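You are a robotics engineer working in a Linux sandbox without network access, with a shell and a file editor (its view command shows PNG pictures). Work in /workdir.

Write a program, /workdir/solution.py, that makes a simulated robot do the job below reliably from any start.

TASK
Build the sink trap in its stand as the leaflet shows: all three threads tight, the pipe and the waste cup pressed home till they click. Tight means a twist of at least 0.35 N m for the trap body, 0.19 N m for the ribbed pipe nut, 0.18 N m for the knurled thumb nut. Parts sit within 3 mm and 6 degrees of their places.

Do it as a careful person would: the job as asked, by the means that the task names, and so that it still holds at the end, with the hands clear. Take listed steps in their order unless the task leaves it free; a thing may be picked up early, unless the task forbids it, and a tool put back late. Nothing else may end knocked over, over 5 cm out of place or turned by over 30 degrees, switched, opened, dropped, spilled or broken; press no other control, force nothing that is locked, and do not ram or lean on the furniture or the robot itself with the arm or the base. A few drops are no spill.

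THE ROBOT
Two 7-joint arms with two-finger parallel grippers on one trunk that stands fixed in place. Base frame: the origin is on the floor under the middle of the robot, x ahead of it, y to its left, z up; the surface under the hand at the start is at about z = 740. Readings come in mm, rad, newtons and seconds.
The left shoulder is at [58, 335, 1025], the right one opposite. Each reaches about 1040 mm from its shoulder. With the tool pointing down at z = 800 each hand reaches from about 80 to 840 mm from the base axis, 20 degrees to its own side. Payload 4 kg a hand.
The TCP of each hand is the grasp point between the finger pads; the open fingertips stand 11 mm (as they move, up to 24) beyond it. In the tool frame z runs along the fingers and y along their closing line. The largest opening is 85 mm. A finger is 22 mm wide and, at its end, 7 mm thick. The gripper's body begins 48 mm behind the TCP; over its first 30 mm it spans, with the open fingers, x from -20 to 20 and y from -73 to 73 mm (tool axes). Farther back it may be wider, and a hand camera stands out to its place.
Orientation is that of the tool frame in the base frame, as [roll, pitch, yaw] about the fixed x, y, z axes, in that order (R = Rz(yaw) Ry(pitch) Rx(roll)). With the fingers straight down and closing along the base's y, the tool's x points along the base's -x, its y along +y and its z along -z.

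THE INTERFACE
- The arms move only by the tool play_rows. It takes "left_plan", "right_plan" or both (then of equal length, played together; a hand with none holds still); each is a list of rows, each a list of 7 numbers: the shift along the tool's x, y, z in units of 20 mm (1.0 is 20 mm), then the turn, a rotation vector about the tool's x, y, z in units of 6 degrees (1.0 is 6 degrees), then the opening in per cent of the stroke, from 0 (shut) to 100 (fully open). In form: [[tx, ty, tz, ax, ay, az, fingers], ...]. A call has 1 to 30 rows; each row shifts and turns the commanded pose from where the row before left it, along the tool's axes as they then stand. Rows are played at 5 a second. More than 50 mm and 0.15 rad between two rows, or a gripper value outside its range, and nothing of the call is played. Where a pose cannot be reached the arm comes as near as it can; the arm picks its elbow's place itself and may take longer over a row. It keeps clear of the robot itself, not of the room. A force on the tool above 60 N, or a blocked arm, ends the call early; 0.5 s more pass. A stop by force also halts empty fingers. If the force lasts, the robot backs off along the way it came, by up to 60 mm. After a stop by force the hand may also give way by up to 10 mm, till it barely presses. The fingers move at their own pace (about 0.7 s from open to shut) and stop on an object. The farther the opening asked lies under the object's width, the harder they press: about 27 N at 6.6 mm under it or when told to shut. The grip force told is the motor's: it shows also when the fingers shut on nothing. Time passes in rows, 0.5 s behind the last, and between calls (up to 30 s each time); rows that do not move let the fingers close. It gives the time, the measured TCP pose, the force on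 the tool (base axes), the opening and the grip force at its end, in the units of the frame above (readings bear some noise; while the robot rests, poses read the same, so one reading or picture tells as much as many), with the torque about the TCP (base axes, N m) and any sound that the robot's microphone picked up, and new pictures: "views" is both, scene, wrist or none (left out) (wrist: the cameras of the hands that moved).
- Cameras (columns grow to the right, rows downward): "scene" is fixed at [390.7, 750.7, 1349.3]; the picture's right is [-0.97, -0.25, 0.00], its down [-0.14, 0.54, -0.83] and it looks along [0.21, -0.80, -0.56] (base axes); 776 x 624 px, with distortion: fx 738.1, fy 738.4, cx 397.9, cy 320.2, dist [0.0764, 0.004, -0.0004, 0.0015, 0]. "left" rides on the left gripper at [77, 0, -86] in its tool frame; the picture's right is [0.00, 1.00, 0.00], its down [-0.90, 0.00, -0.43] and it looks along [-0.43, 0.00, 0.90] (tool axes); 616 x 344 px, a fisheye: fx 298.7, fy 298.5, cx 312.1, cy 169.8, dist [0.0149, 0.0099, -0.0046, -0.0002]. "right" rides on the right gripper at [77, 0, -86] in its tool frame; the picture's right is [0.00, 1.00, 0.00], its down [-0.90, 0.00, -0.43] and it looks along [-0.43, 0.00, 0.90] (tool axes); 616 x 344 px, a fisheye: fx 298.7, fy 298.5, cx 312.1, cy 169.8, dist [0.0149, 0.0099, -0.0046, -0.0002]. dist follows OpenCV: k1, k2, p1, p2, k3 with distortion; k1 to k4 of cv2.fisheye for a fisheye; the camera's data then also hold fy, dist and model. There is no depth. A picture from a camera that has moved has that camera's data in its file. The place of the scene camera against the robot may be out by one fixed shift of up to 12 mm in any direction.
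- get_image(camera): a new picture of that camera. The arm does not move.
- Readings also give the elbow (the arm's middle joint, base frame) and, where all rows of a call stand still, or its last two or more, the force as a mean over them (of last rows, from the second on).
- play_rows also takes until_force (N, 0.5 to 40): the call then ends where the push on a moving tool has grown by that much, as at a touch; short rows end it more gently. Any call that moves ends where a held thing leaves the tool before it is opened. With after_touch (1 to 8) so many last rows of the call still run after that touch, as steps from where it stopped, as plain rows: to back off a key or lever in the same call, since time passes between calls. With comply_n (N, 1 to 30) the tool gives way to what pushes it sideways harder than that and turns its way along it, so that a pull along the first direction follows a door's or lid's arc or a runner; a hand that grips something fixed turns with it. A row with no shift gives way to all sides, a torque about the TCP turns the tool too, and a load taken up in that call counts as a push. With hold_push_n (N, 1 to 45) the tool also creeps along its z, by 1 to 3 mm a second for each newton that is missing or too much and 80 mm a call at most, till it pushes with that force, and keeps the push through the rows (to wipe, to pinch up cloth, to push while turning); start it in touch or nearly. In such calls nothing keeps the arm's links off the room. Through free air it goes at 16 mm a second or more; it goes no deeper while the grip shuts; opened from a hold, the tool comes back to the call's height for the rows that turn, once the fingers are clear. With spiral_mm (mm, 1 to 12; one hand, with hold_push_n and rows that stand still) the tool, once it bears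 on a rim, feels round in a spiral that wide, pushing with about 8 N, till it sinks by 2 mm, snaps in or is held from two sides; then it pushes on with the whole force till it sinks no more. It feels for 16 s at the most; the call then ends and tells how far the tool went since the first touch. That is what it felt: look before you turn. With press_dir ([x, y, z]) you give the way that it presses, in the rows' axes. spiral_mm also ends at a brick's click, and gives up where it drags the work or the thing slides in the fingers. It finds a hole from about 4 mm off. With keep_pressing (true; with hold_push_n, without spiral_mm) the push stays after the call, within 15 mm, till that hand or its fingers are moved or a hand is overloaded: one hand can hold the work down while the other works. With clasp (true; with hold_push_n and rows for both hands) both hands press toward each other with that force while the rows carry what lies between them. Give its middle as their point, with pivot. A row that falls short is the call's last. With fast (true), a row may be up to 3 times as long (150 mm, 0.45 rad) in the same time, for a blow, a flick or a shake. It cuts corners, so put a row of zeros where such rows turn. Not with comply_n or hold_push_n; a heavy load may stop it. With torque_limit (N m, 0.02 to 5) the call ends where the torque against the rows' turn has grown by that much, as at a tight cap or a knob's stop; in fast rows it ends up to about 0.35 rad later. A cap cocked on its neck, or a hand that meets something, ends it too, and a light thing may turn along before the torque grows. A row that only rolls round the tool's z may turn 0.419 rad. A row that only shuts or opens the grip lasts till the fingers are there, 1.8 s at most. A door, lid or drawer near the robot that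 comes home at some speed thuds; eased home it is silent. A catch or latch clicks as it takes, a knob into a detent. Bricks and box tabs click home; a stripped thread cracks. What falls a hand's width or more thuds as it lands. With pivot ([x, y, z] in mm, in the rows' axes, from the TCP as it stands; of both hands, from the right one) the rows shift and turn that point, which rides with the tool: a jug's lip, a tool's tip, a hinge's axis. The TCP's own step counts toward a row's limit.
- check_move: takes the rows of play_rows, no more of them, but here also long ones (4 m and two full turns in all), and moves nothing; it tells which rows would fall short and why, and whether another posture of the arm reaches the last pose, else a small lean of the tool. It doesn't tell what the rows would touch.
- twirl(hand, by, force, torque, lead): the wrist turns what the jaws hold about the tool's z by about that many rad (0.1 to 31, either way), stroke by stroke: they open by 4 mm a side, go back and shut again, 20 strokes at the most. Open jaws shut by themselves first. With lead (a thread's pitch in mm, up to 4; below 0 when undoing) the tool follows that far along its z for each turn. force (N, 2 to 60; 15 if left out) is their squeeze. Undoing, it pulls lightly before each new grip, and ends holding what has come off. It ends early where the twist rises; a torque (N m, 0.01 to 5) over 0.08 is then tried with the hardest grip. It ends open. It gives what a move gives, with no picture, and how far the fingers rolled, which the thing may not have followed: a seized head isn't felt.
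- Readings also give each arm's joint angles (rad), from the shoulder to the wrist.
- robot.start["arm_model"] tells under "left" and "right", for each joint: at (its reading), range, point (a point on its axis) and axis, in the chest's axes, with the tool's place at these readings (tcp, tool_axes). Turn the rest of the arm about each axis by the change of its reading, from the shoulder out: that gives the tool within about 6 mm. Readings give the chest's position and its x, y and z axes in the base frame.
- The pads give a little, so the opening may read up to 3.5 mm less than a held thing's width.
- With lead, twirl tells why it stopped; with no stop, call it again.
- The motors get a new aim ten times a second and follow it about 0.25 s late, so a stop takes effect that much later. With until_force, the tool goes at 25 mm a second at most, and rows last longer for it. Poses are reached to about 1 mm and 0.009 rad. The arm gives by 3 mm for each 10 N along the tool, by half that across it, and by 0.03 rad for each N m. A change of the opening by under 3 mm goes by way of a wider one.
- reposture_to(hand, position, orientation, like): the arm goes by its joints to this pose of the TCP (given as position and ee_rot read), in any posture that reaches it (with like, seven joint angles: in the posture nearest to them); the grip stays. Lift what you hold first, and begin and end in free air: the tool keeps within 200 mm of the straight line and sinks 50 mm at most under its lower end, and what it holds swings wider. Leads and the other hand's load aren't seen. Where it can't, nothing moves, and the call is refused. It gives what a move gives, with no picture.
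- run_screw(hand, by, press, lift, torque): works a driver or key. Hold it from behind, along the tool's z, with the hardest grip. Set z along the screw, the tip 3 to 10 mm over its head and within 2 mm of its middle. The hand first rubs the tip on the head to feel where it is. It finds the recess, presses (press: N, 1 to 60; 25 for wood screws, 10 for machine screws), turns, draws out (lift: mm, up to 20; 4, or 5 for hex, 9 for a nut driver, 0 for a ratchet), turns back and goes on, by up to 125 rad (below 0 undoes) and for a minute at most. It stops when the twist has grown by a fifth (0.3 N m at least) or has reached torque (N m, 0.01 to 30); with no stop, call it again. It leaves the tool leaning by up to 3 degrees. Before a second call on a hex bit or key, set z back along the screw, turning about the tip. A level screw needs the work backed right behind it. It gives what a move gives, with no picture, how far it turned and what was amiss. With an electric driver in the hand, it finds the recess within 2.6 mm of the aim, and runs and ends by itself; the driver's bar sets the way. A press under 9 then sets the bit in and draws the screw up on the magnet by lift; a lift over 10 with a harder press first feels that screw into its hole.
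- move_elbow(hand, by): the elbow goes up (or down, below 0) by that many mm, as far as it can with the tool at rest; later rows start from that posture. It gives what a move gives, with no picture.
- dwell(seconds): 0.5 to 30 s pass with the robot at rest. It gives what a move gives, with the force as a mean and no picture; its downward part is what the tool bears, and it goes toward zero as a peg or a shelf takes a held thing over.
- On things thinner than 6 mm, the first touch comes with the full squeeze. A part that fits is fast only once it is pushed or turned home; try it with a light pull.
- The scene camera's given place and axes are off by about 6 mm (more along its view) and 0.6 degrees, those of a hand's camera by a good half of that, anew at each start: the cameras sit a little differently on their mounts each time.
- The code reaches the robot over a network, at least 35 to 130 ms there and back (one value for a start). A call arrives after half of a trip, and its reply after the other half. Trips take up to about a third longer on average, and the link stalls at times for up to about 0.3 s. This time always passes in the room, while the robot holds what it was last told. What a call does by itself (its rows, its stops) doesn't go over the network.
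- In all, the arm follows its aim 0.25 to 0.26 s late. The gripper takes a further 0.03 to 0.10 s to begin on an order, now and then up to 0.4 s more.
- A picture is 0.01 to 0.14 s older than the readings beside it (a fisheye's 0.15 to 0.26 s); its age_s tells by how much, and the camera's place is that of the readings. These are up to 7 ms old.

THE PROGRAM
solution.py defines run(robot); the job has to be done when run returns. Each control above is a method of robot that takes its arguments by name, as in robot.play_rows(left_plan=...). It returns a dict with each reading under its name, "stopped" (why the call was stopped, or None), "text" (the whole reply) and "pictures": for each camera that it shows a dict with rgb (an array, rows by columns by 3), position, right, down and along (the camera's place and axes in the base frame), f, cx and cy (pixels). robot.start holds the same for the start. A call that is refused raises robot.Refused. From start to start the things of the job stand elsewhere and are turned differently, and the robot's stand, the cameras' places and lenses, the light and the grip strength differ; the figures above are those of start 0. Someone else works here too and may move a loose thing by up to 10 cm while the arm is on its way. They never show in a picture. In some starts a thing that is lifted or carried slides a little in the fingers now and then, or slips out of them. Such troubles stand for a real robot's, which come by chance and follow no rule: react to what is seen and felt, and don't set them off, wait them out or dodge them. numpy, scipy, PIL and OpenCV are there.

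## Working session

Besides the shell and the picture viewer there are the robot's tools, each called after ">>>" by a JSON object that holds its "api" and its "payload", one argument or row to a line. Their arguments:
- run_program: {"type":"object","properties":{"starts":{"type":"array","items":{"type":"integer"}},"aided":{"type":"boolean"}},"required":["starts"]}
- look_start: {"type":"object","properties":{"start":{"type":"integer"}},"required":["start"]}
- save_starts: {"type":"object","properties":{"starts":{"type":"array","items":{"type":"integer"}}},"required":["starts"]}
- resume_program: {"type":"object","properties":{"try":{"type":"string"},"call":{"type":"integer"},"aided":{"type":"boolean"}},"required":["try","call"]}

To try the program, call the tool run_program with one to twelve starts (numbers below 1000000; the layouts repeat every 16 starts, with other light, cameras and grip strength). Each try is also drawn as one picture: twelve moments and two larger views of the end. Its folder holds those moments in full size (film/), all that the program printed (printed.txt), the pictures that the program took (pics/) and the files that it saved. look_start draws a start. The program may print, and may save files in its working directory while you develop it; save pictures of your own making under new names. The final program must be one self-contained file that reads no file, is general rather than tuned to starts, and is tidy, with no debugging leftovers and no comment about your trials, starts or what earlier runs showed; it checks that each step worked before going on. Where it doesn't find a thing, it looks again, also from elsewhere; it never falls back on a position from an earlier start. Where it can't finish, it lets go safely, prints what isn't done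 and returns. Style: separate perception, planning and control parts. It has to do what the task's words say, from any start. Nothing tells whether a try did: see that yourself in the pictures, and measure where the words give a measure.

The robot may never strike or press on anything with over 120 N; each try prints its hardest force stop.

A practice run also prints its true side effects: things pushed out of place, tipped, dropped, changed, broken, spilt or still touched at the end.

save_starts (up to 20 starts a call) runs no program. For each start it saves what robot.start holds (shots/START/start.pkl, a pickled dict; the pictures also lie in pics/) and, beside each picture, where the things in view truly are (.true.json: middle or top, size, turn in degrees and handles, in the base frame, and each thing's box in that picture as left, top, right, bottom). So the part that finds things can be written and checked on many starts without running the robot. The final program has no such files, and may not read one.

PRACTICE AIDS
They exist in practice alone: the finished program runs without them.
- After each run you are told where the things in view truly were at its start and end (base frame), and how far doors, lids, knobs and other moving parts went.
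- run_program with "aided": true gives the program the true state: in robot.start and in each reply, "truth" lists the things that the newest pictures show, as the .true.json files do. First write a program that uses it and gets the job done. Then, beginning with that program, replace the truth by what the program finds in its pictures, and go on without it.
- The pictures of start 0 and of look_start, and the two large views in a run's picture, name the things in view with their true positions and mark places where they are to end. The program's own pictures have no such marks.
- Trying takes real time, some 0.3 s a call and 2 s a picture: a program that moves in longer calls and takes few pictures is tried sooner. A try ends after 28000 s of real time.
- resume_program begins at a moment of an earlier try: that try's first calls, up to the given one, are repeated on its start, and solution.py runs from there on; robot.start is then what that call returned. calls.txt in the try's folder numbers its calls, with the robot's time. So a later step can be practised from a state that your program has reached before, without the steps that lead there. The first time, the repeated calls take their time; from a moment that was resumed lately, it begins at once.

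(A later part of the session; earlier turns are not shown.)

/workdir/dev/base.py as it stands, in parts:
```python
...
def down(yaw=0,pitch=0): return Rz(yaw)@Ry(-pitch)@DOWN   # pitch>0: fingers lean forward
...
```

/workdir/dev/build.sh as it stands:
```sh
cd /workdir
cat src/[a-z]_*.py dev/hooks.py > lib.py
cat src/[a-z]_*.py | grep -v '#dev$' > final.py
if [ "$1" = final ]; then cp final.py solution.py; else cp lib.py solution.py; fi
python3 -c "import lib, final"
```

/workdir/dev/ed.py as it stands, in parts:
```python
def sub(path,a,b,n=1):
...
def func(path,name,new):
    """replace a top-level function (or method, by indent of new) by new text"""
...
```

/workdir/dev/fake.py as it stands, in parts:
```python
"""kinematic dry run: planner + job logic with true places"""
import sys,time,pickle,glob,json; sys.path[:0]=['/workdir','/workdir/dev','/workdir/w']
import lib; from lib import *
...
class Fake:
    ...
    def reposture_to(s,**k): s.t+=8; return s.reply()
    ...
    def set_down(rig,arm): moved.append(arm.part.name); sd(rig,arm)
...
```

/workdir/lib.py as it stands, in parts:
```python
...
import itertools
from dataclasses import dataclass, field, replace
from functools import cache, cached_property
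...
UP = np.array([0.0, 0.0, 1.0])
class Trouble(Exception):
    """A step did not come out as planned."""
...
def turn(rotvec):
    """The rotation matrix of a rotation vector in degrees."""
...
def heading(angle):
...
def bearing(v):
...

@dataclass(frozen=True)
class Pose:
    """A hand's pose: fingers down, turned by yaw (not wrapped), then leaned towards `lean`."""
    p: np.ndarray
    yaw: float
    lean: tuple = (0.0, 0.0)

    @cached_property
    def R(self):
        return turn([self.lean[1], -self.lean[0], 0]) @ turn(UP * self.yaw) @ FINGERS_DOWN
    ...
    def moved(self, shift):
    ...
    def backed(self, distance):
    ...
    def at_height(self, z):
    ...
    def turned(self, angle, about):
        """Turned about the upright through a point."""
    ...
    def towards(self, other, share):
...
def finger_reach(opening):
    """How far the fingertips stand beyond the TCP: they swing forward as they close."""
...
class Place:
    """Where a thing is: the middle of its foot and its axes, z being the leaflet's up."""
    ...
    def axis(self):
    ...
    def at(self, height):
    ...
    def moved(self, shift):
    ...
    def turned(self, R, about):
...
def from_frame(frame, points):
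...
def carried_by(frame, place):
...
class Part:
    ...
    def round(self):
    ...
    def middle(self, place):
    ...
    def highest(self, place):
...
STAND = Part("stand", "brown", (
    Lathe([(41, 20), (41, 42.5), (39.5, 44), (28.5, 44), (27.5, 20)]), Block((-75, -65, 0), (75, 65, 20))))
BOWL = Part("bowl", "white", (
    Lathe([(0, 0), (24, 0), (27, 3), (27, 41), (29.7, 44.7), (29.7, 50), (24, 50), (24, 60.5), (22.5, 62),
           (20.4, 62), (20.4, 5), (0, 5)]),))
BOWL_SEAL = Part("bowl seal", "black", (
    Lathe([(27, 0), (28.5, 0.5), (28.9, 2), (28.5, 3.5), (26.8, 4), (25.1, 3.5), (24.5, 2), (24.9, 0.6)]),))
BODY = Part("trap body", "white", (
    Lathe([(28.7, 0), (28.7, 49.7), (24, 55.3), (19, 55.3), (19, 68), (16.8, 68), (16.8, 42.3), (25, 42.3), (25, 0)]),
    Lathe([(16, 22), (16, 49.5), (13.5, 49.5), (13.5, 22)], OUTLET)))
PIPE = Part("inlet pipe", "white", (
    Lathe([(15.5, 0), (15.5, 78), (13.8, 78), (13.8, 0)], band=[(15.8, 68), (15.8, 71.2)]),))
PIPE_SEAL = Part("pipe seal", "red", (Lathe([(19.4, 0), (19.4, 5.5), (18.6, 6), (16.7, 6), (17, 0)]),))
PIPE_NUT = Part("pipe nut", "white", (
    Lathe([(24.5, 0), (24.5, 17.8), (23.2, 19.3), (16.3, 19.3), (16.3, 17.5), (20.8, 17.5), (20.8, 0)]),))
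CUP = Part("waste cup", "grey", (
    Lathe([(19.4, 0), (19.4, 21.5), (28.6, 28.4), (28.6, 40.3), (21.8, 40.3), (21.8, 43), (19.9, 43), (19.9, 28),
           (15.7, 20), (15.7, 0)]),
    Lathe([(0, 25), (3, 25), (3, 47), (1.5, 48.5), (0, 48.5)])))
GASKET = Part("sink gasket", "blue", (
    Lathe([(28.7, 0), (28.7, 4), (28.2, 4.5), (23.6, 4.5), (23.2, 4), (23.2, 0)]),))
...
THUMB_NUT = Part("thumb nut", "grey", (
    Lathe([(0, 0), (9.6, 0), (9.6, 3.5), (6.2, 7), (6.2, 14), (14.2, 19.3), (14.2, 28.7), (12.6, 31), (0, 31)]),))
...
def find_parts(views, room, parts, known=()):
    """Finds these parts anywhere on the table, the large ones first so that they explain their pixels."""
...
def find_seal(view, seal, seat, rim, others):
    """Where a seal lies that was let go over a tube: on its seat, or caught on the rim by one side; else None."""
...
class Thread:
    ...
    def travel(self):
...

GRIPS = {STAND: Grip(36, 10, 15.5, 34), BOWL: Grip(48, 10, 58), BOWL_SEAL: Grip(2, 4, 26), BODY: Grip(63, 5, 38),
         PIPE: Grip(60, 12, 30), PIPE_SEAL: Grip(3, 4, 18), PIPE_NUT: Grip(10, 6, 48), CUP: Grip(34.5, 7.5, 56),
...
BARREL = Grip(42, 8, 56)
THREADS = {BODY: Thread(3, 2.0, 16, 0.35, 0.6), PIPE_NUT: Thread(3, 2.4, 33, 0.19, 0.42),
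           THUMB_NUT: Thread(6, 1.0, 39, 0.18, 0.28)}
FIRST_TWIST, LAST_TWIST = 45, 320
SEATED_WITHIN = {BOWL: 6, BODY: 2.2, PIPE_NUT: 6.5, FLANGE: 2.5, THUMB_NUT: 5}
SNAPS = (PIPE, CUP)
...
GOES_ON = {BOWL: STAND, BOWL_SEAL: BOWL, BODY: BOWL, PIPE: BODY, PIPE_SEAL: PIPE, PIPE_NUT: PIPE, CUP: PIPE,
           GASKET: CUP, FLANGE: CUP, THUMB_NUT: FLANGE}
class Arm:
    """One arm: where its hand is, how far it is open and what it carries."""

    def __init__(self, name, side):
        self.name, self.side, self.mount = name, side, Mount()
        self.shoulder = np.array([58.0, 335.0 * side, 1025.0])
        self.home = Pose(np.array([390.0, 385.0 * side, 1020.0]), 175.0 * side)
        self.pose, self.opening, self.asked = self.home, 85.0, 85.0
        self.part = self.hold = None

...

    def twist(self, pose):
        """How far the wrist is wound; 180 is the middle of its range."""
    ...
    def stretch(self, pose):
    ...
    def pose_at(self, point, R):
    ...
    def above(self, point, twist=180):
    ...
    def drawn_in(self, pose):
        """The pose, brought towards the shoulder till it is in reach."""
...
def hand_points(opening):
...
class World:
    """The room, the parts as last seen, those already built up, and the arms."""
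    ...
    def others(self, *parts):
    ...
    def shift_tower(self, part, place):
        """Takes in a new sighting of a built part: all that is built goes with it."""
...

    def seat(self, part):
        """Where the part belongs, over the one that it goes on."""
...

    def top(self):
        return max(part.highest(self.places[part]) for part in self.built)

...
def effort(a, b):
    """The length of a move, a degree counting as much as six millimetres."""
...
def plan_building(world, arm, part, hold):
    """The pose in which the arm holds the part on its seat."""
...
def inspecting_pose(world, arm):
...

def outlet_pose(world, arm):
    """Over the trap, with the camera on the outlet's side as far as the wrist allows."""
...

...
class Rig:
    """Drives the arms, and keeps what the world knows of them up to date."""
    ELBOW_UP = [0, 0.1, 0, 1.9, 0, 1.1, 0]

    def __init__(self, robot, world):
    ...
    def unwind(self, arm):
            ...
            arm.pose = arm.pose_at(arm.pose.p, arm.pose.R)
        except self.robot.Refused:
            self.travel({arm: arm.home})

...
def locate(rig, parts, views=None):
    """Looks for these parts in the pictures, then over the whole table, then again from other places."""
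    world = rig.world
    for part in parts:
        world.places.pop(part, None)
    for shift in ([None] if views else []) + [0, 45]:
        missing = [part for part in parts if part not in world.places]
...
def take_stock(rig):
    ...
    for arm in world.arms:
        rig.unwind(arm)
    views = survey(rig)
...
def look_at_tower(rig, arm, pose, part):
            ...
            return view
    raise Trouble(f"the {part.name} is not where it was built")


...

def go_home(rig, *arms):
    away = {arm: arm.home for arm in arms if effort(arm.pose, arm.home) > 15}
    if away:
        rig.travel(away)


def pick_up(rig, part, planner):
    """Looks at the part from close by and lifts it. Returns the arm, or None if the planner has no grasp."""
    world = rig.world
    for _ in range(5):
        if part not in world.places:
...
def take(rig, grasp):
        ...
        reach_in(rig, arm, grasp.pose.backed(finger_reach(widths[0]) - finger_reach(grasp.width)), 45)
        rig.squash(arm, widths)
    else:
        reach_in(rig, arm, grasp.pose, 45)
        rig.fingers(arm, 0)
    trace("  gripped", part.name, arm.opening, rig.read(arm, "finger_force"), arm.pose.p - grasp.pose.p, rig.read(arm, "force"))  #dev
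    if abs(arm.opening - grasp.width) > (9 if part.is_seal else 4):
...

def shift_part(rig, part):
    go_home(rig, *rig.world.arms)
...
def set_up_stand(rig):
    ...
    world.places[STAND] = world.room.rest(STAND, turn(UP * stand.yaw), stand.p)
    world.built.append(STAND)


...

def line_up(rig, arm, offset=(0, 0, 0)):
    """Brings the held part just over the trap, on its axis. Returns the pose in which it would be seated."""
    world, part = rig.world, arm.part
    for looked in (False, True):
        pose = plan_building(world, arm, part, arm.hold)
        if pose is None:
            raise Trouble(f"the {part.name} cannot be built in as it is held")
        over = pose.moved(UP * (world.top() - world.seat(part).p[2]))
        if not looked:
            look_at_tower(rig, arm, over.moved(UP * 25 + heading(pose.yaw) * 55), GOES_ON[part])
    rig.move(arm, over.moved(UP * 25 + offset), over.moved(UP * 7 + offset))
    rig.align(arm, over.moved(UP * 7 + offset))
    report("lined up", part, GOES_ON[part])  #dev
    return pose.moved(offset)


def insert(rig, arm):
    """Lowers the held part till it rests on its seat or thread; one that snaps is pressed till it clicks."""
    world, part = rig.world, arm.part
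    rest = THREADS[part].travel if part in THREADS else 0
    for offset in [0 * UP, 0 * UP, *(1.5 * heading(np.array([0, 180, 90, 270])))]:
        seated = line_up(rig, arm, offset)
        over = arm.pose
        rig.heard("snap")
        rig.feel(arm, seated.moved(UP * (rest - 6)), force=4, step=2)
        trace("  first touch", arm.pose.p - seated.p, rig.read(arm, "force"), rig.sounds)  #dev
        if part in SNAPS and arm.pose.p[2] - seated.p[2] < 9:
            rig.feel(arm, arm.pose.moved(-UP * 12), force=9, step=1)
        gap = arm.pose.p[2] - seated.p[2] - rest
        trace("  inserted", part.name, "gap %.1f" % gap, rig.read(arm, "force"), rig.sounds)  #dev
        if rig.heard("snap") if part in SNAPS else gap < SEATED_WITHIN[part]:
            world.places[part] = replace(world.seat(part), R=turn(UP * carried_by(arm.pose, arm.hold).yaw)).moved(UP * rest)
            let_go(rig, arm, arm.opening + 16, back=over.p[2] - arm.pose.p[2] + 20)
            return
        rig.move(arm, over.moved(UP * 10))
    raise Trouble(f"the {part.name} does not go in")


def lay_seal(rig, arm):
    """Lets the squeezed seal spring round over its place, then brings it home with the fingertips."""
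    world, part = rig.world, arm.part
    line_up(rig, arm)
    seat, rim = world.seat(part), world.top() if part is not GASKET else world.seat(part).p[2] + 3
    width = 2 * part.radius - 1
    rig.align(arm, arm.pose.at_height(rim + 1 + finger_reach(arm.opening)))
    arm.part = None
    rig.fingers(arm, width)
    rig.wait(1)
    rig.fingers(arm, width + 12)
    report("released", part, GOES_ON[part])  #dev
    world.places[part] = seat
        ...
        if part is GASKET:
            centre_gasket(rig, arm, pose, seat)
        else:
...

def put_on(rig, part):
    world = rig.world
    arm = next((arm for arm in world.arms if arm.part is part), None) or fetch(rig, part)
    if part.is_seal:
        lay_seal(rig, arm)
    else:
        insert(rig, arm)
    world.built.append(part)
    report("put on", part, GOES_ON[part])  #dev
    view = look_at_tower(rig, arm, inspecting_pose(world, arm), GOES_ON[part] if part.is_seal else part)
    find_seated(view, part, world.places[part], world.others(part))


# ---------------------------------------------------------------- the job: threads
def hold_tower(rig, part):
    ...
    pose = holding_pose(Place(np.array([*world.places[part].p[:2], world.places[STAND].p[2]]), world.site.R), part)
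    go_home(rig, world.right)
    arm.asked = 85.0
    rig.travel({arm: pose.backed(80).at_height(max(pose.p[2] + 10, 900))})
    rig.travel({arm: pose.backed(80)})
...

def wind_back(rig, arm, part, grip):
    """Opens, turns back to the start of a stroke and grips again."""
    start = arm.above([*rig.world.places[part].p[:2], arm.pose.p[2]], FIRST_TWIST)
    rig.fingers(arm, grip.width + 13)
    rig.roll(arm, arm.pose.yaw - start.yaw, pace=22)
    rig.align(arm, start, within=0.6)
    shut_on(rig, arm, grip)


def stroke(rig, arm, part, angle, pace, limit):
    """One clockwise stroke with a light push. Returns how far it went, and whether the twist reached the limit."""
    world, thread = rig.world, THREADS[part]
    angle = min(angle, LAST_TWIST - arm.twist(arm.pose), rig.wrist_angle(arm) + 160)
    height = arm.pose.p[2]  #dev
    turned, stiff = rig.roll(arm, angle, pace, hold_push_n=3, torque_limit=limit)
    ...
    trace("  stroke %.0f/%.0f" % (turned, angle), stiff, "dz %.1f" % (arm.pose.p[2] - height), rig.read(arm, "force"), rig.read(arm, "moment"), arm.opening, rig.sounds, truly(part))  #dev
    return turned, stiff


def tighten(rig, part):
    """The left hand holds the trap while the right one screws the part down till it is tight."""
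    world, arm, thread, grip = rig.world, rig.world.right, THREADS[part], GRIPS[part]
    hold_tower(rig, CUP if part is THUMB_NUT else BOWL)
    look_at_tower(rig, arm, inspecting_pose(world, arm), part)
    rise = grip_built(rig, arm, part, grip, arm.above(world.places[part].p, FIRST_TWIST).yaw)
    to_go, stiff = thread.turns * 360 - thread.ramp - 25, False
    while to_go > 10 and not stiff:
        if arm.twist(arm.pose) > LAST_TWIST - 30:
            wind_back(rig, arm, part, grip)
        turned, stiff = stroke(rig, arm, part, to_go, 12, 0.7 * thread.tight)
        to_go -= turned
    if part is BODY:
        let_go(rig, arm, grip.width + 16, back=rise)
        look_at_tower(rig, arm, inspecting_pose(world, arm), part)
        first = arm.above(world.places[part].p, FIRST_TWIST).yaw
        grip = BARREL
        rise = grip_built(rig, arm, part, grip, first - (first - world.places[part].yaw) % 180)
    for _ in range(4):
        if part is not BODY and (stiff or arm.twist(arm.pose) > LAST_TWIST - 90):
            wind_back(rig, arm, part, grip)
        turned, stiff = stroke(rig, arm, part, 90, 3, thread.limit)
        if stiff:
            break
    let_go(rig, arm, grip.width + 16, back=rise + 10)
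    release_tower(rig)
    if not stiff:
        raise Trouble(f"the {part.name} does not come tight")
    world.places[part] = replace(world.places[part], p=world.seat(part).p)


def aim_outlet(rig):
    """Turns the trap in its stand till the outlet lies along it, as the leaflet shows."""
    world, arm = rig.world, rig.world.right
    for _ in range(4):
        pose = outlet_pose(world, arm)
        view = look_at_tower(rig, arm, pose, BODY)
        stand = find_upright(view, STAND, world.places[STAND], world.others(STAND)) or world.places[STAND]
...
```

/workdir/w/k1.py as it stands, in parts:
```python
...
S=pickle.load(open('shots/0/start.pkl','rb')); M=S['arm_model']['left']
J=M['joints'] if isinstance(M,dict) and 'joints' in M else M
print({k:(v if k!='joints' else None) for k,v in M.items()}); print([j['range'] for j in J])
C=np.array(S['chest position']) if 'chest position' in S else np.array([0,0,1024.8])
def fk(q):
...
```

```bash
cd /workdir; python3 - <<'E'
s=open('w/k1.py').read()
s=s.replace("J=M['joints'] if isinstance(M,dict) and 'joints' in M else M","J=[{k:M[k][i] for k in('at','range','point','axis')} for i in range(7)]").replace("print({k:(v if k!='joints' else None) for k,v in M.items()}); print([j['range'] for j in J])\n","")
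open('w/k1.py','w').write(s)
E
python3 w/k1.py
```

```text
(array([ 417.4,  193.1, 1085.1]), array([[-1., -0.,  0.],
       [-0.,  1., -0.],
       [-0., -0., -1.]]), array([ 171.2,  386.1, 1426.8]))
like [0.2, 0.7, 0, 2, 1, -1.2, 0]
425 -120 95 bowl [ 0.31  1.24 -0.1   2.01  1.12 -1.39  0.13] [ 440.22  214.96 1163.39] [ 0.14  1.21 -0.04  2.11  1.3  -1.44  0.19]
425 -120 95 waste cup [ 0.27  0.94 -0.15  2.13  1.14 -1.39 -0.02] [ 388.43  246.47 1274.15] [ 0.1   0.92 -0.08  2.22  1.33 -1.47  0.01]
425 -120 125 bowl [ 0.58  1.34 -0.25  2.28  0.28 -1.81  0.37] [ 405.26  110.36 1122.52] [ 0.52  1.47 -0.22  2.5   0.43 -2.11  0.53]
425 -120 125 waste cup [ 0.61  0.98 -0.25  2.44  0.2  -1.75  0.25] [ 349.49  135.04 1259.72] [ 0.57  1.12 -0.22  2.68  0.33 -2.1   0.38]
530 0 110 bowl [ 0.08  1.23 -0.02  2.01  1.12 -1.45  0.1 ] [ 455.78  304.48 1165.28] [-0.08  1.21  0.04  2.11  1.31 -1.51  0.16]
530 0 110 waste cup [ 0.04  0.93 -0.06  2.13  1.15 -1.46 -0.06] [ 396.98  320.69 1276.57] [-0.12  0.92  0.02  2.21  1.35 -1.55 -0.01]
600 100 95 bowl [-0.05  1.29  0.18  1.49  1.57 -1.61 -0.37] [ 463.18  356.32 1142.26] [-0.17  1.28  0.24  1.46  1.67 -1.71 -0.38]
600 100 95 waste cup [-0.08  1.04  0.14  1.58  1.59 -1.68 -0.51] [ 422.34  366.03 1235.64] [-0.2   1.06  0.2   1.54  1.68 -1.8  -0.52]
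600 -100 125 bowl [ 0.35  1.24 -0.14  1.9   0.55 -1.35  0.1 ] [ 435.53  200.72 1163.62] [ 0.25  1.22 -0.1   2.12  0.65 -1.53  0.2 ]
600 -100 125 waste cup [ 0.33  0.95 -0.15  2.02  0.55 -1.32  0.01] [ 384.89  223.6  1270.04] [ 0.23  0.92 -0.12  2.24  0.65 -1.49  0.09]
400 100 115 bowl [-0.21  1.4   0.04  2.43  1.34 -1.63  0.66] [ 464.21  423.44 1095.06] [-0.5   1.37  0.13  2.45  1.64 -1.5   0.7 ]
600 100 125 bowl [-0.06  1.23  0.02  2.02  1.02 -1.5   0.09] [ 455.47  360.49 1165.22] [-0.22  1.22  0.08  2.14  1.2  -1.58  0.17]
600 100 125 waste cup [-0.09  0.93 -0.    2.14  1.05 -1.5  -0.06] [ 394.63  365.3  1277.42] [-0.25  0.92  0.07  2.25  1.25 -1.59  0.01]
pre [-0.67  0.79  0.26  2.37  1.82 -1.71  0.04] [ 290.69  520.12 1320.96]
like [0, 0.6, 0, 2, -2, 1.2, 3.1]
425 -120 95 bowl [ 0.27  1.24 -0.16  2.01 -2.01  1.34  3.3 ] [ 445.29  230.2  1161.22] [ 0.1   1.22 -0.1   2.11 -1.83  1.39  3.35]
425 -120 95 waste cup [ 0.22  0.95 -0.21  2.13 -2.    1.35  3.14] [ 393.26  259.91 1271.88] [ 0.05  0.93 -0.15  2.22 -1.8   1.42  3.17]
425 -120 125 bowl [ 0.55  1.35 -0.29  2.28 -2.85  1.8   3.56] [ 413.04  121.33 1118.72] [ 0.48  1.48 -0.26  2.5  -2.69  2.09  3.72]
425 -120 125 waste cup [ 0.58  0.99 -0.29  2.43 -2.94  1.74  3.43] [ 356.58  142.84 1257.21] [ 0.54  1.12 -0.26  2.68 -2.81  2.09  3.56]
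530 0 110 bowl [ 0.03  1.23 -0.08  2.01 -2.    1.4   3.27] [ 456.91  321.82 1164.19] [-0.13  1.21 -0.02  2.11 -1.82  1.46  3.32]
530 0 110 waste cup [-0.    0.93 -0.12  2.13 -1.98  1.41  3.11] [ 398.04  336.23 1275.26] [-0.17  0.92 -0.05  2.22 -1.78  1.49  3.14]
600 100 95 bowl [-0.1   1.28  0.1   1.49 -1.52  1.55  2.77] [ 461.    374.11 1144.38] [-0.21  1.27  0.17  1.46 -1.42  1.66  2.76]
600 100 95 waste cup [-0.13  1.04  0.06  1.58 -1.51  1.62  2.63] [ 419.56  383.   1236.82] [-0.25  1.05  0.12  1.54 -1.42  1.75  2.61]
600 -100 125 bowl [ 0.32  1.24 -0.18  1.9  -2.58  1.33  3.28] [ 439.91  211.9  1161.67] [ 0.21  1.22 -0.15  2.12 -2.48  1.5   3.38]
600 -100 125 waste cup [ 0.3   0.96 -0.2   2.02 -2.59  1.3   3.19] [ 389.16  233.36 1268.39] [ 0.19  0.93 -0.17  2.24 -2.49  1.47  3.26]
400 100 115 bowl [-0.25  1.4  -0.    2.43 -1.8   1.58  3.82] [ 460.06  439.75 1095.28] [-0.55  1.37  0.09  2.45 -1.51  1.45  3.84]
600 100 125 bowl [-0.11  1.23 -0.04  2.02 -2.11  1.45  3.26] [ 453.92  377.7  1164.77] [-0.27  1.21  0.02  2.14 -1.92  1.52  3.34]
600 100 125 waste cup [-0.13  0.93 -0.07  2.14 -2.08  1.45  3.11] [ 393.14  380.7  1276.78] [-0.3   0.92 -0.    2.25 -1.88  1.54  3.17]
pre [-0.72  0.78  0.19  2.37 -1.32  1.66  3.17] [ 278.93  530.23 1323.22]
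```

```bash
cd /workdir; cat > w/k2.py <<'E'
from k1 import *
np.set_printoptions(precision=2)
A=Arm('left',1); q0,_=ik(A.home,np.array(Rig.ELBOW_UP,float)); print('home',q0)
for P in ([470,300,1020],[520,300,1000],[560,330,1020],[600,330,1050],[560,280,1080]):
  for side in(95,110,125):
    h=holding_pose(Place(np.array([500,0,747.]),turn(UP*side)),BOWL); pre=replace(h,p=np.array(P,float))
    q1,el=ik(pre,np.array([-.3,.8,0,2,1.5,-1.5,0])); pts=np.array([fk(q0+(q1-q0)*t)[0] for t in np.linspace(0,1,21)])
    d=pre.p-A.home.p; t=np.clip((pts-A.home.p)@d/(d@d),0,1)
    print(P,side,q1,'dev %.0f'%np.linalg.norm(pts-A.home.p-t[:,None]*d,axis=1).max(),pts.min(0).round(),pts.max(0).round(),'stretch %.0f'%A.stretch(pre))
E
cd w; sed -i "s#'shots/#'/workdir/shots/#" k1.py; python3 k2.py
```

```text
home [-0.11  0.1   0.07  1.85 -0.01  1.2   0.26]
[470, 300, 1020] 95 [-0.49  0.78  0.21  1.77  2.04 -1.85 -0.45] dev 347 [ 390.  300. 1000.] [ 732.  573. 1063.] stretch 472
[470, 300, 1020] 110 [-0.55  0.7   0.21  2.02  1.91 -1.71 -0.36] dev 315 [390. 300. 984.] [ 675.  580. 1023.] stretch 400
[470, 300, 1020] 125 [-0.6   0.62  0.21  2.28  1.73 -1.59 -0.23] dev 279 [390. 300. 959.] [ 613.  579. 1020.] stretch 322
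[520, 300, 1000] 95 [-0.45  0.88  0.2   1.62  1.97 -1.85 -0.52] dev 334 [390. 300. 993.] [ 769.  567. 1069.] stretch 513
[520, 300, 1000] 110 [-0.5   0.79  0.19  1.89  1.83 -1.69 -0.42] dev 304 [390. 300. 980.] [ 711.  571. 1025.] stretch 438
[520, 300, 1000] 125 [-0.54  0.71  0.17  2.16  1.64 -1.56 -0.28] dev 272 [390. 300. 956.] [ 650.  565. 1020.] stretch 359
[560, 330, 1020] 95 [-0.46  0.92  0.2   1.41  1.92 -1.92 -0.67] dev 320 [ 390.  328. 1016.] [ 805.  574. 1116.] stretch 564
[560, 330, 1020] 110 [-0.51  0.81  0.19  1.71  1.81 -1.74 -0.57] dev 285 [ 390.  330. 1012.] [ 749.  579. 1066.] stretch 489
[560, 330, 1020] 125 [-0.54  0.71  0.18  1.99  1.64 -1.57 -0.45] dev 257 [ 390.  330. 1001.] [ 691.  575. 1020.] stretch 410
[600, 330, 1050] 95 [-0.45  0.94  0.19  1.25  1.85 -1.94 -0.84] dev 311 [ 390.  326. 1019.] [ 833.  570. 1163.] stretch 600
[600, 330, 1050] 110 [-0.48  0.8   0.18  1.57  1.76 -1.73 -0.73] dev 274 [ 390.  330. 1015.] [ 780.  574. 1109.] stretch 525
[600, 330, 1050] 125 [-0.5   0.68  0.16  1.86  1.6  -1.54 -0.6 ] dev 246 [ 390.  330. 1010.] [ 723.  570. 1060.] stretch 446
[560, 280, 1080] 95 [-0.4   0.78  0.17  1.49  1.88 -1.87 -0.78] dev 321 [ 390.  279. 1018.] [ 795.  552. 1150.] stretch 546
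[560, 280, 1080] 110 [-0.44  0.65  0.16  1.78  1.76 -1.68 -0.68] dev 297 [ 390.  280. 1015.] [ 741.  556. 1104.] stretch 471
[560, 280, 1080] 125 [-0.46  0.53  0.14  2.05  1.58 -1.49 -0.57] dev 266 [ 390.  280. 1009.] [ 686.  549. 1080.] stretch 393
```

```bash
cd /workdir/w; cat > k2.py <<'E'
from k1 import *
np.set_printoptions(precision=2)
A=Arm('left',1); q0,_=ik(A.home,np.array(Rig.ELBOW_UP,float)); print('home',q0)
for P,side in (([660,385,1020],180),([650,330,1020],170),([640,300,1020],160),([600,280,1040],150)):
    h=holding_pose(Place(np.array([500,0,747.]),turn(UP*side)),BOWL); pre=replace(h,p=np.array(P,float))
    q1,el=ik(pre,np.array([0,.6,0,2.2,.3,-1.1,0])); pts=np.array([fk(q0+(q1-q0)*t)[0] for t in np.linspace(0,1,21)])
    d=pre.p-A.home.p; t=np.clip((pts-A.home.p)@d/(d@d),0,1)
    print(P,side,q1,'dev %.0f'%np.linalg.norm(pts-A.home.p-t[:,None]*d,axis=1).max(),pts.min(0).round(),pts.max(0).round(),'stretch %.0f'%A.stretch(pre),el)
    if side==170:
      for x,y,s in((425,-120,110),(530,0,110),(600,100,95),(600,-100,125),(400,100,105)):
        g=holding_pose(Place(np.array([x,y,747.]),turn(UP*s)),BOWL).backed(80); g=g.at_height(900); q=q1; Q=[]
        for t in np.linspace(0,1,8)[1:]: q,el=ik(pre.towards(g,t),q); Q.append(q)
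        print('    ',x,y,s,np.min(Q,0),np.max(Q,0),el)
E
python3 k2.py
```

```text
home [-0.11  0.1   0.07  1.85 -0.01  1.2   0.26]
[660, 385, 1020] 180 [-0.15  0.6   0.06  2.35  0.21 -1.25 -0.07] dev 87 [390. 385. 946.] [ 663.  431. 1020.] stretch 302 [ 295.07  369.91 1371.49]
[650, 330, 1020] 170 [-0.17  0.6   0.03  2.36  0.38 -1.27 -0.08] dev 113 [390. 330. 946.] [ 657.  432. 1020.] stretch 297 [ 292.99  374.48 1372.33]
     425 -120 110 [-0.14  0.53 -0.19  2.43  0.48 -1.54 -0.06] [ 0.18  1.07  0.01  2.55  0.87 -1.17  0.42] [ 423.59  268.23 1227.32]
     530 0 110 [-0.23  0.55 -0.1   2.19  0.54 -1.35 -0.16] [-0.18  0.99  0.03  2.38  1.35 -1.11  0.06] [ 404.31  403.54 1255.21]
     600 100 95 [-0.34  0.53 -0.06  1.52  0.66 -1.52 -0.6 ] [-0.22  1.1   0.05  2.3   1.87 -0.96 -0.18] [ 411.38  461.63 1215.24]
     600 -100 125 [-0.11  0.6  -0.16  2.2   0.41 -1.4  -0.06] [ 0.21  1.    0.    2.4   0.64 -1.22  0.14] [ 406.79  261.79 1253.07]
     400 100 105 [-0.54  0.51  0.02  2.37  0.63 -1.38 -0.17] [-0.23  1.01  0.08  2.44  1.83 -1.15  0.24] [ 362.24  519.39 1248.08]
[640, 300, 1020] 160 [-0.24  0.6   0.02  2.34  0.63 -1.27 -0.13] dev 143 [390. 300. 950.] [ 655.  453. 1020.] stretch 305 [ 290.91  391.83 1371.07]
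[600, 280, 1040] 150 [-0.32  0.53  0.05  2.35  0.94 -1.29 -0.22] dev 183 [390. 280. 967.] [ 636.  483. 1040.] stretch 299 [ 260.99  403.3  1387.13]
```

```bash
cd /workdir; sed -i 's/^for P,side in .*/for P,side in (([660,350,1060],172),([660,350,1100],170),([690,350,1100],172)):/' w/k2.py; (cd w; python3 k2.py); cat > w/e4.py <<'E'
import sys; sys.path[:0]=['/workdir/dev']
from ed import *
sub('g','''        self.pose, self.opening, self.asked = self.home''','''        self.level = Pose(np.array([660.0, 350.0 * side, 1100.0]), 170.0 * side, (81.0, -14.0 * side))
        self.pose, self.opening, self.asked = self.home''')
sub('g','''    """One arm: where its hand is, how far it is open and what it carries."""''','''    """One arm: where its hand is, how far it is open and what it carries.

    At `home` the fingers point down; at `level` they point ahead, with the wrist bent up.
    """''')
sub('g','PIPE_NUT: 6.5,','PIPE_NUT: 9,')
sub('g','''    def top(self):''','''    def rim(self, seal):
        """The height of the rim that a seal has to pass."""
        return self.seat(seal).p[2] + SEALS[seal].drop

    def top(self):''')
sub('g','''GRIPS = {''','''@dataclass(frozen=True)
class Seal:
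    """How far a seal drops past the rim, how far under that the fingertips centre it, and their opening on it."""
    drop: float
    centred_at: float
    tamping: float


GRIPS = {''')
sub('g','FIRST_TWIST, LAST','SEALS = {BOWL_SEAL: Seal(12, 12, 50), PIPE_SEAL: Seal(54.5, 14, 33), GASKET: Seal(3, 5, 47)}\nFIRST_TWIST, LAST')
sub('g','''def outlet_pose(''','''def closing_along(arm, point, line):
    """The hand upright at the point, turned no more than it takes to close along that bearing."""
    poses = [Pose(np.array(point, float), line + 90 + 180 * k) for k in range(-4, 4)]
    return min((pose for pose in poses if 45 <= arm.twist(pose) <= 310), key=lambda pose: abs(pose.yaw - arm.pose.yaw))


def outlet_pose(''')
sub('h','''    ELBOW_UP = [0, 0.1, 0, 1.9, 0, 1.1, 0]
''','''    WRIST_DOWN, WRIST_UP = [0, 0.1, 0, 1.9, 0, 1.1, 0], [0, 0.5, 0, 2.3, 0, -1.0, 0]
''')
func('h','unwind','''
    def reposture(self, arm, pose):
        """Takes the arm to its home or level pose, with the elbow up and the wrist unwound."""
        like = self.WRIST_UP if pose is arm.level else self.WRIST_DOWN
        orientation = Rotation.from_matrix(pose.R).as_euler("xyz").tolist()
        try:
            self.note(self.robot.reposture_to(
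                hand=arm.name, position=pose.p.tolist(), orientation=orientation, like=like))
            arm.pose = arm.pose_at(arm.pose.p, arm.pose.R)
        except self.robot.Refused as refusal:
            trace("  refused", refusal)  #dev
            self.travel({arm: pose})
''')
sub('h','except self.robot.Refused as refusal:\n            trace("  refused", refusal)  #dev','except self.robot.Refused:\n            trace("  refused", traceback.format_exc()[-200:])  #dev')
func('h','squash','''
    def close_in_stages(self, arm, widths, rise=0.0):
        """Closes through these openings, drawing back so that the fingertips stay level or rise by so much."""
        poses = [arm.pose.backed(finger_reach(width) - finger_reach(widths[0]) + up)
                 for width, up in zip(widths, np.linspace(0, rise, len(widths)))]
        arm.asked = widths[-1]
        self.play({arm: [row_between(a, b, width) for a, b, width in zip(poses[:1] + poses, poses, widths)]})

    def turning_room(self, arm):
        """How far the hand can still turn clockwise."""
        return min(LAST_TWIST - arm.twist(arm.pose), self.wrist_angle(arm) + 160)
''')
sub('i','        rig.unwind(arm)','        rig.reposture(arm, arm.home)')
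sub('i','''        rig.squash(arm, widths)
    else:
        reach_in(rig, arm, grasp.pose, 45)
        rig.fingers(arm, 0)
''','''        rig.close_in_stages(arm, widths)
    else:
        reach_in(rig, arm, grasp.pose, 45)
    rig.fingers(arm, 0)
''')
func('i','go_home','''
def go_home(rig, *arms):
    for arm in arms:
        if np.linalg.norm(arm.pose.lean) > 70:
            rig.travel({arm: arm.level})
            rig.reposture(arm, arm.home)
    away = {arm: arm.home for arm in arms if effort(arm.pose, arm.home) > 15}
    if away:
        rig.travel(away)
''')
sub('i','''    raise Trouble(f"the {part.name} is not where it was built")
''','''    find_tower(rig)
    raise Trouble(f"the {part.name} is not where it was built")


def find_tower(rig):
    """Looks for the stand over the whole table. An empty one that has been moved has to be set up anew."""
    world = rig.world
    stand = find_parts(survey(rig), world.room, [STAND], world.others(*world.built)).get(STAND)
    if stand and world.built == [STAND] and np.linalg.norm(stand.p - world.site.p) > 10:
        world.places[STAND], world.built = stand, []
    elif stand:
        world.shift_tower(STAND, stand)
        world.site = replace(world.site, p=world.places[STAND].p)
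''')
sub('i','''    world = rig.world
    if STAND not in world.places:
        locate(rig, [STAND])''','''    world = rig.world
    empty_hands(rig)
    if STAND not in world.places:
        locate(rig, [STAND])''')
sub('i','''def shift_part(''','''def empty_hands(rig):
    for arm in rig.world.arms:
        if arm.part:
            set_down(rig, arm)


def shift_part(''')
func('i','line_up','''
def line_up(rig, arm, offset=(0, 0, 0)):
    """Brings the held part just over the trap, on its axis. Returns the pose in which it would be seated."""
    world, part = rig.world, arm.part
    for looked in (False, True):
        pose = plan_building(world, arm, part, arm.hold)
        if pose is None:
            set_down(rig, arm)
            raise Trouble(f"the {part.name} cannot be built in as it is held")
        rise = world.top() - world.seat(part).p[2]
        if not looked:
            look_at_tower(rig, arm, pose.moved(UP * (rise + 25) + heading(pose.yaw) * 55), GOES_ON[part])
    pose = pose.moved(turn(UP * pose.yaw) @ offset)
    rig.move(arm, pose.moved(UP * (rise + 25)), pose.moved(UP * (rise + 7)))
    rig.align(arm, pose.moved(UP * (rise + 7)))
    report("lined up", part, GOES_ON[part])  #dev
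    return pose
''')
func('i','insert','''
def insert(rig, arm):
    """Lowers the held part till it rests on its seat or thread; one that snaps is pressed till it clicks."""
    world, part = rig.world, arm.part
    rest = THREADS[part].travel if part in THREADS else 0
    for offset in [(0, 0, 0), (0, 0, 0), (1.6, 0, 0), (-1.6, 0, 0), (0, 1.4, 0), (0, -1.4, 0)]:
        seated = line_up(rig, arm, offset)
        over = arm.pose
        rig.heard("snap")
        rig.feel(arm, seated.moved(UP * (rest - 6)), force=4, step=2)
        trace("  first touch", arm.pose.p - seated.p, rig.read(arm, "force"), rig.sounds)  #dev
        if part in SNAPS and arm.pose.p[2] - seated.p[2] < 9:
            rig.feel(arm, arm.pose.moved(-UP * 12), force=9, step=1)
        gap = arm.pose.p[2] - seated.p[2] - rest
        trace("  inserted", part.name, "gap %.1f" % gap, rig.read(arm, "force"), rig.sounds)  #dev
        if rig.heard("snap") if part in SNAPS else gap < SEATED_WITHIN[part]:
            upright = turn(UP * carried_by(arm.pose, arm.hold).yaw)
            world.add(part, Place(world.seat(part).at(rest), upright))
            let_go(rig, arm, arm.opening + 16, back=over.p[2] - arm.pose.p[2] + 20)
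            if part is PIPE_NUT and gap > 2.5:
                tamp(rig, arm, part, arm.pose.yaw + 90, opening=36)
            return
        rig.move(arm, over.moved(UP * 10))
    set_down(rig, arm)
    raise Trouble(f"the {part.name} does not go in")
''')
sub('g','''    def seat(self, part):''','''    def add(self, part, place):
        self.places[part] = place
        self.built.append(part)

    def seat(self, part):''')
func('i','lay_seal','''
def lay_seal(rig, arm):
    """Lets the squeezed seal spring round just over the rim that it has to pass."""
    world, seal = rig.world, arm.part
    line_up(rig, arm)
    tips = from_frame(arm.pose, hand_points(round(arm.opening)))[:, 2].min()
    lowest = min(tips, seal.lowest(carried_by(arm.pose, arm.hold)))
    rig.align(arm, arm.pose.moved(UP * (world.rim(seal) + 1 - lowest)))
    world.add(seal, world.seat(seal))
    let_go(rig, arm, 2 * seal.radius + 10, back=30)
    report("released", seal, GOES_ON[seal])  #dev
''')
func('i','tamp','''
def tamp(rig, arm, part, line, opening):
    """Slides the fingertips down beside the tube that the part is round, and so pushes the part down."""
    world, reach = rig.world, finger_reach(opening)
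    place, arm.asked = world.places[part], opening
    over = closing_along(arm, [*place.p[:2], world.top() + 8 + reach], line)
    rig.travel({arm: over.backed(20)})
    rig.align(arm, over)
    rig.feel(arm, over.at_height(part.highest(place) - 3 + reach), force=7, step=2)
    trace("  tamp", part.name, arm.pose.p[2] - reach - part.highest(place), rig.read(arm, "force"), arm.opening)  #dev
    rig.move(arm, over.backed(20))
    report("tamped", part, GOES_ON[part])  #dev
''')
func('i','centre_gasket','''
def centre_seal(rig, arm, seal, line):
    """Closes the fingers to the seal's width round the trap's axis, which eases the seal off the rim."""
    world, widths = rig.world, 2 * seal.radius + np.array([16, 12, 8, 4, -0.5])
    tips = world.rim(seal) - SEALS[seal].centred_at - 4
    low = closing_along(arm, [*world.places[seal].p[:2], tips + finger_reach(widths[0])], line)
    rise, arm.asked = world.top() + 12 - tips, widths[0]
    rig.travel({arm: low.backed(rise + 15)})
    reach_in(rig, arm, low, rise)
    rig.close_in_stages(arm, widths, rise=4)
    trace("  closed", arm.opening, rig.read(arm, "force"), rig.read(arm, "finger_force"))  #dev
    let_go(rig, arm, widths[0], back=rise + 15)
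    report("centred", seal, GOES_ON[seal])  #dev


def look_at_seal(rig, arm, seal):
    """Where the seal lies on the trap. One that is not there is taken off the list of what is built."""
    world, pose = rig.world, inspecting_pose(rig.world, arm)
    for yaw in (0, 60, -60):
        view, = rig.look_from({arm: arm.drawn_in(pose.turned(yaw, world.places[seal].p))})
        place = find_seal(view, seal, world.seat(seal), world.rim(seal), world.others(seal))
        if place:
            return place
    world.built.remove(seal)
    del world.places[seal]
    raise Trouble(f"the {seal.name} is not on the trap")


def bed_seal(rig, arm, seal):
    """Works the seal down till it is seen lying on its seat."""
    if seal is GASKET:
        for line in (arm.pose.yaw, arm.pose.yaw + 90):
            centre_seal(rig, arm, seal, line)
    for tries in range(6):
        place = look_at_seal(rig, arm, seal)
        off = seal.middle(place) - seal.middle(rig.world.seat(seal))
        if np.linalg.norm(off[:2]) < 2.2 and off[2] < 2 and place.tilt < 3.5:
            return
        line = bearing(off + place.axis * seal.radius) + (0, 0, 45, -45, 90, 0)[tries]
        centre_seal(rig, arm, seal, line)
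        if seal is PIPE_SEAL or tries:
            tamp(rig, arm, seal, line, SEALS[seal].tamping)
    raise Trouble(f"the {seal.name} does not lie flat")
''')
func('i','put_on','''
def put_on(rig, part):
    world = rig.world
    if STAND not in world.built:
        set_up_stand(rig)
    arm = next((arm for arm in world.arms if arm.part is part), None)
    if part not in world.built:
        arm = arm or fetch(rig, part)
        (lay_seal if part.is_seal else insert)(rig, arm)
    if part.is_seal:
        bed_seal(rig, arm or world.right, part)
    report("put on", part, GOES_ON[part])  #dev
''')
sub('i','''    go_home(rig, world.right)
    arm.asked = 85.0
    rig.travel({arm: pose.backed(80).at_height(max(pose.p[2] + 10, 900))})''','''    go_home(rig, *world.arms)
    rig.fingers(arm, 85)
    rig.reposture(arm, arm.level)
    rig.travel({arm: pose.backed(80).at_height(max(pose.p[2] + 10, 900))})''')
sub('i','''    angle = min(angle, LAST_TWIST - arm.twist(arm.pose), rig.wrist_angle(arm) + 160)
''','''    angle = min(angle, rig.turning_room(arm))
''')
func('i','tighten','''
def tighten(rig, part):
    """The left hand holds the trap while the right one screws the part down till it is tight."""
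    world, arm, thread, grip = rig.world, rig.world.right, THREADS[part], GRIPS[part]

    def turning_left():
        return (world.places[part].p[2] - world.seat(part).p[2]) / thread.pitch * 360

    hold_tower(rig, CUP if part is THUMB_NUT else BOWL)
    look_at_tower(rig, arm, inspecting_pose(world, arm), PIPE if part is PIPE_NUT else part)
    rise = grip_built(rig, arm, part, grip, arm.above(world.places[part].p, FIRST_TWIST).yaw)
    stiff, stalls = False, 0
    while turning_left() > thread.ramp + 35 and stalls < 2:
        if stiff or rig.turning_room(arm) < 30:
            wind_back(rig, arm, part, grip)
        stiff = stroke(rig, arm, part, turning_left() - thread.ramp - 25, 12, 0.7 * thread.tight)
        stalls += stiff
    if part is BODY:
        let_go(rig, arm, grip.width + 16, back=rise)
        look_at_tower(rig, arm, inspecting_pose(world, arm), part)
        first, grip = arm.above(world.places[part].p, FIRST_TWIST).yaw, BARREL
        rise = grip_built(rig, arm, part, grip, first - (first - world.places[part].yaw) % 180)
    for _ in range(8):
        if rig.turning_room(arm) < 80:
            wind_back(rig, arm, part, grip)
        stiff = stroke(rig, arm, part, 90, 3, thread.limit)
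        if stiff:
            break
    let_go(rig, arm, grip.width + 16, back=rise + 10)
    release_tower(rig)
    trace("  turning left %.0f" % turning_left())  #dev
    if not stiff:
        raise Trouble(f"the {part.name} does not come tight")
    if turning_left() > 270:
        raise Trouble(f"the {part.name} binds before it is down")
    world.places[part] = replace(world.places[part], p=world.seat(part).p)
''')
sub('i','''Returns how far it went, and whether the twist reached the limit."""''','''Returns whether the twist reached the limit."""''')
sub('i','    return turned, stiff\n','    return stiff\n')
func('i','wind_back','''
def wind_back(rig, arm, part, grip):
    """Opens, turns back to the start of a stroke and grips again; at the barrel, beside the outlet as before."""
    start = arm.above([*rig.world.places[part].p[:2], arm.pose.p[2]], FIRST_TWIST)
    if grip is BARREL:
        start = replace(start, yaw=start.yaw - (start.yaw - arm.pose.yaw) % 180)
    rig.fingers(arm, grip.width + 13)
    rig.move(arm, arm.pose.backed(32)) if grip is BARREL else None
    rig.roll(arm, arm.pose.yaw - start.yaw, pace=22)
    rig.align(arm, start, within=0.6)
    shut_on(rig, arm, grip)
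''')
func('i','run','''
def attempt(rig, aim, step, arguments):
    """Tries a step a few times. Returns whether it worked."""
    for _ in range(4):
        try:
            trace("==", aim)  #dev
            step(rig, *arguments)
            return True
        except (Trouble, rig.robot.Refused) as trouble:
            print(f"While trying to {aim}: {trouble}.")
            with suppress(Trouble, rig.robot.Refused):
                recover(rig)
    return False


def stand_clear(rig):
    empty_hands(rig)
    go_home(rig, *rig.world.arms)


def run(robot):
    rig, todo = Rig(robot, World()), list(steps())
    while todo and attempt(rig, *todo[0]):
        todo.pop(0)
    attempt(rig, "take the hands clear", stand_clear, ())
    print("Not done: " + "; ".join(aim for aim, _, _ in todo) if todo else "The trap is built.")
''')
sub('a','from dataclasses','from contextlib import suppress\nfrom dataclasses')
sub('i','''    world.built.append(STAND)
''','''    world.built.append(STAND)
''')
E
python3 w/e4.py; sh dev/build.sh; cat dev/fake.py
```

```text
home [-0.11  0.1   0.07  1.85 -0.01  1.2   0.26]
[660, 350, 1060] 172 [-0.18  0.48  0.04  2.31  0.4  -1.11 -0.15] dev 109 [390. 350. 970.] [ 663.  441. 1060.] stretch 314 [ 250.14  370.45 1397.97]
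[660, 350, 1100] 170 [-0.21  0.37  0.04  2.26  0.52 -0.98 -0.26] dev 118 [390. 350. 990.] [ 663.  454. 1100.] stretch 330 [ 208.08  367.4  1416.86]
     425 -120 110 [-0.19  0.33 -0.2   2.34  0.63 -1.54 -0.26] [ 0.18  1.07  0.01  2.54  0.87 -0.94  0.42] [ 424.19  270.36 1226.88]
     530 0 110 [-0.27  0.36 -0.13  2.19  0.7  -1.33 -0.34] [-0.22  1.    0.02  2.3   1.35 -0.94  0.06] [ 403.28  410.79 1254.33]
     600 100 95 [-0.38  0.36 -0.1   1.52  0.84 -1.49 -0.71] [-0.27  1.11  0.03  2.2   1.89 -0.86 -0.42] [ 408.36  470.71 1214.3 ]
     600 -100 125 [-0.16  0.39 -0.16  2.2   0.54 -1.4  -0.23] [ 0.21  1.    0.01  2.35  0.64 -0.99  0.14] [ 406.84  261.95 1253.05]
     400 100 105 [-0.57  0.33 -0.02  2.31  0.79 -1.35 -0.41] [-0.29  1.01  0.06  2.4   1.83 -0.95  0.23] [ 356.95  527.8  1247.89]
[690, 350, 1100] 172 [-0.17  0.41  0.03  2.18  0.43 -0.92 -0.23] dev 106 [390. 350. 991.] [ 690.  442. 1100.] stretch 354 [ 224.19  364.22 1410.69]
"""kinematic dry run: planner + job logic with true places"""
import sys,time,pickle,glob,json; sys.path[:0]=['/workdir','/workdir/dev','/workdir/w']
import lib; from lib import *
from lay import layout
def true_places(s):
    T=layout(s); B=np.array(T['pipe seal']['centre'][:2])-[90,-150]
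    if 'green drying board' in T: B=np.array(T['green drying board']['centre'][:2])
    room=Room(B,Place(np.array([B[0]+185,B[1],740.]),turn([0,-60,0]))); P={}
    for part,n in TRUE_NAMES.items():
        if n not in T: print('not in truth',n); t=dict(centre=[500,-450,760],yaw=0,tilt=0)
        else: t=T[n]
        c=np.array(t['centre'],float)
        if part is BODY: c=c-heading(t['yaw'])*10.5
        R=turn(UP*t['yaw'])@turn([0,t['tilt'],0])
        if 2<t['tilt']<30: R=turn([0,-t['tilt'],0])@turn(UP*t['yaw'])
        P[part]=room.rest(part,R,c)
    return room,P
class Fake:
    class Refused(Exception): pass
    def __init__(s,n):
        s.t=0; s.pose={a.name:a.home for a in World().arms}; s.op={'left':85,'right':85}; s.start=s.reply(); s.turned={}
    def reply(s,stopped=None,text=''):
        r=dict(time=s.t,stopped=stopped,text=text)
        for a in World().arms if not hasattr(s,'arms') else s.arms:
            P=s.pose[a.name]; h=a.name
            r.update({h+'_position':P.p,h+'_ee_rot':Rotation.from_matrix(P.R).as_euler('xyz'),h+'_opening':s.op[h],h+'_joint angles':[0]*6+[np.radians(180-a.twist(P))],h+'_elbow':a.shoulder+UP*420,h+'_force':[0,0,0],h+'_moment':[0,0,0],h+'_finger_force':0})
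        return r
    def play_rows(s,**k):
        w=DEV.rig.world; s.arms=w.arms; text=''; stopped=None
        for a in w.arms:
            rows=k.get(a.name+'_plan')
            if not rows: continue
            n=len(rows); assert n<=30
            for r in rows:
                P=s.pose[a.name]; r=np.array(r); ang=np.linalg.norm(r[3:6])*6
                assert np.linalg.norm(r[:3])<=2.5 and (ang<8.59 or np.linalg.norm(r[3:5])<1e-6 and ang<24),r
                Q=Pose.of(P.p+P.R@r[:3]*20,P.R@turn(r[3:6]*6),P.yaw)
                if k.get('until_force') and a.part and a.part in GOES_ON and GOES_ON[a.part] in w.built and np.linalg.norm((w.seat(a.part).p-carried_by(Q,a.hold).p)[:2])<8:
                    if carried_by(Q,a.hold).p[2]<w.seat(a.part).p[2]+(THREADS[a.part].travel if a.part in THREADS else 0)-1: stopped='asked'; text='heard: snap'; break
                s.pose[a.name]=Q
                if not 250<a.stretch(Q)<738 or not 5<a.twist(Q)<355: print('   OUT OF REACH',a.name,Q,a.stretch(Q),a.twist(Q))
                if not k.get('until_force') and np.linalg.norm(r[:3])>.6:
                    g=w.clearance(a,Q,s.op[a.name],now=True)
                    if g<0: print('   HIT',a.name,Q,round(g,1),a.part and a.part.name,[f.name for f in traceback.extract_stack()[-7:-3]])
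            op=rows[-1][6]*.85
            if op==0 and s.op[a.name]>0 and not a.part and n==1 and not np.any(np.abs(rows[0][:6])>1e-6) and 'fingers' in [x.name for x in traceback.extract_stack()]:
                f=sys._getframe()
                while not any(x in f.f_locals for x in('grasp','grip')) and f.f_code.co_name!='hold_tower': f=f.f_back
                L=f.f_locals; op=(L.get('grasp') or L.get('grip') or GRIPS[L['part']]).width
            s.op[a.name]=op or s.op[a.name]
        if k.get('torque_limit') and len(rows)>=15 and abs(rows[0][5])<.6: stopped='asked'
        s.t+=n*.2+.7
        return s.reply(stopped,text)
    def check_move(s,**k): return dict(text='ok')
    def dwell(s,seconds): s.t+=seconds; return s.reply()
    def move_elbow(s,**k): return s.reply()
    def reposture_to(s,**k): s.t+=8; return s.reply()
def dry(n):
    room,P=true_places(n)
    class V:
        def __init__(s,arm): s.mount=arm.mount
    Rig.look=lambda s,arm:V(arm)
    lib.find_room=lambda v:room; lib.refit_room=lambda v,r:r
    lib.find_parts=lambda v,r,parts,k:{p:P[p] for p in parts}
    lib.fit_mount=lambda v,r,s,p,o:p; lib.find_again=lambda v,r,pt,p,o:p; lib.find_in_hand=lambda v,p,h:h
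    lib.find_upright=lib.find_seated=lambda v,pt,p,o:p
    moved=[]; sd=lib.set_down
    def set_down(rig,arm): moved.append(arm.part.name); sd(rig,arm)
    lib.set_down=set_down
    t=time.process_time(); f=Fake(n); lib._run(f); lib.set_down=sd
    print('== layout',n,'sim %.0f cpu %.0f'%(f.t,time.process_time()-t),'site',DEV.rig.world.site,moved,flush=True)
if __name__=='__main__':
    for n in sys.argv[1:]: dry(int(n))
```

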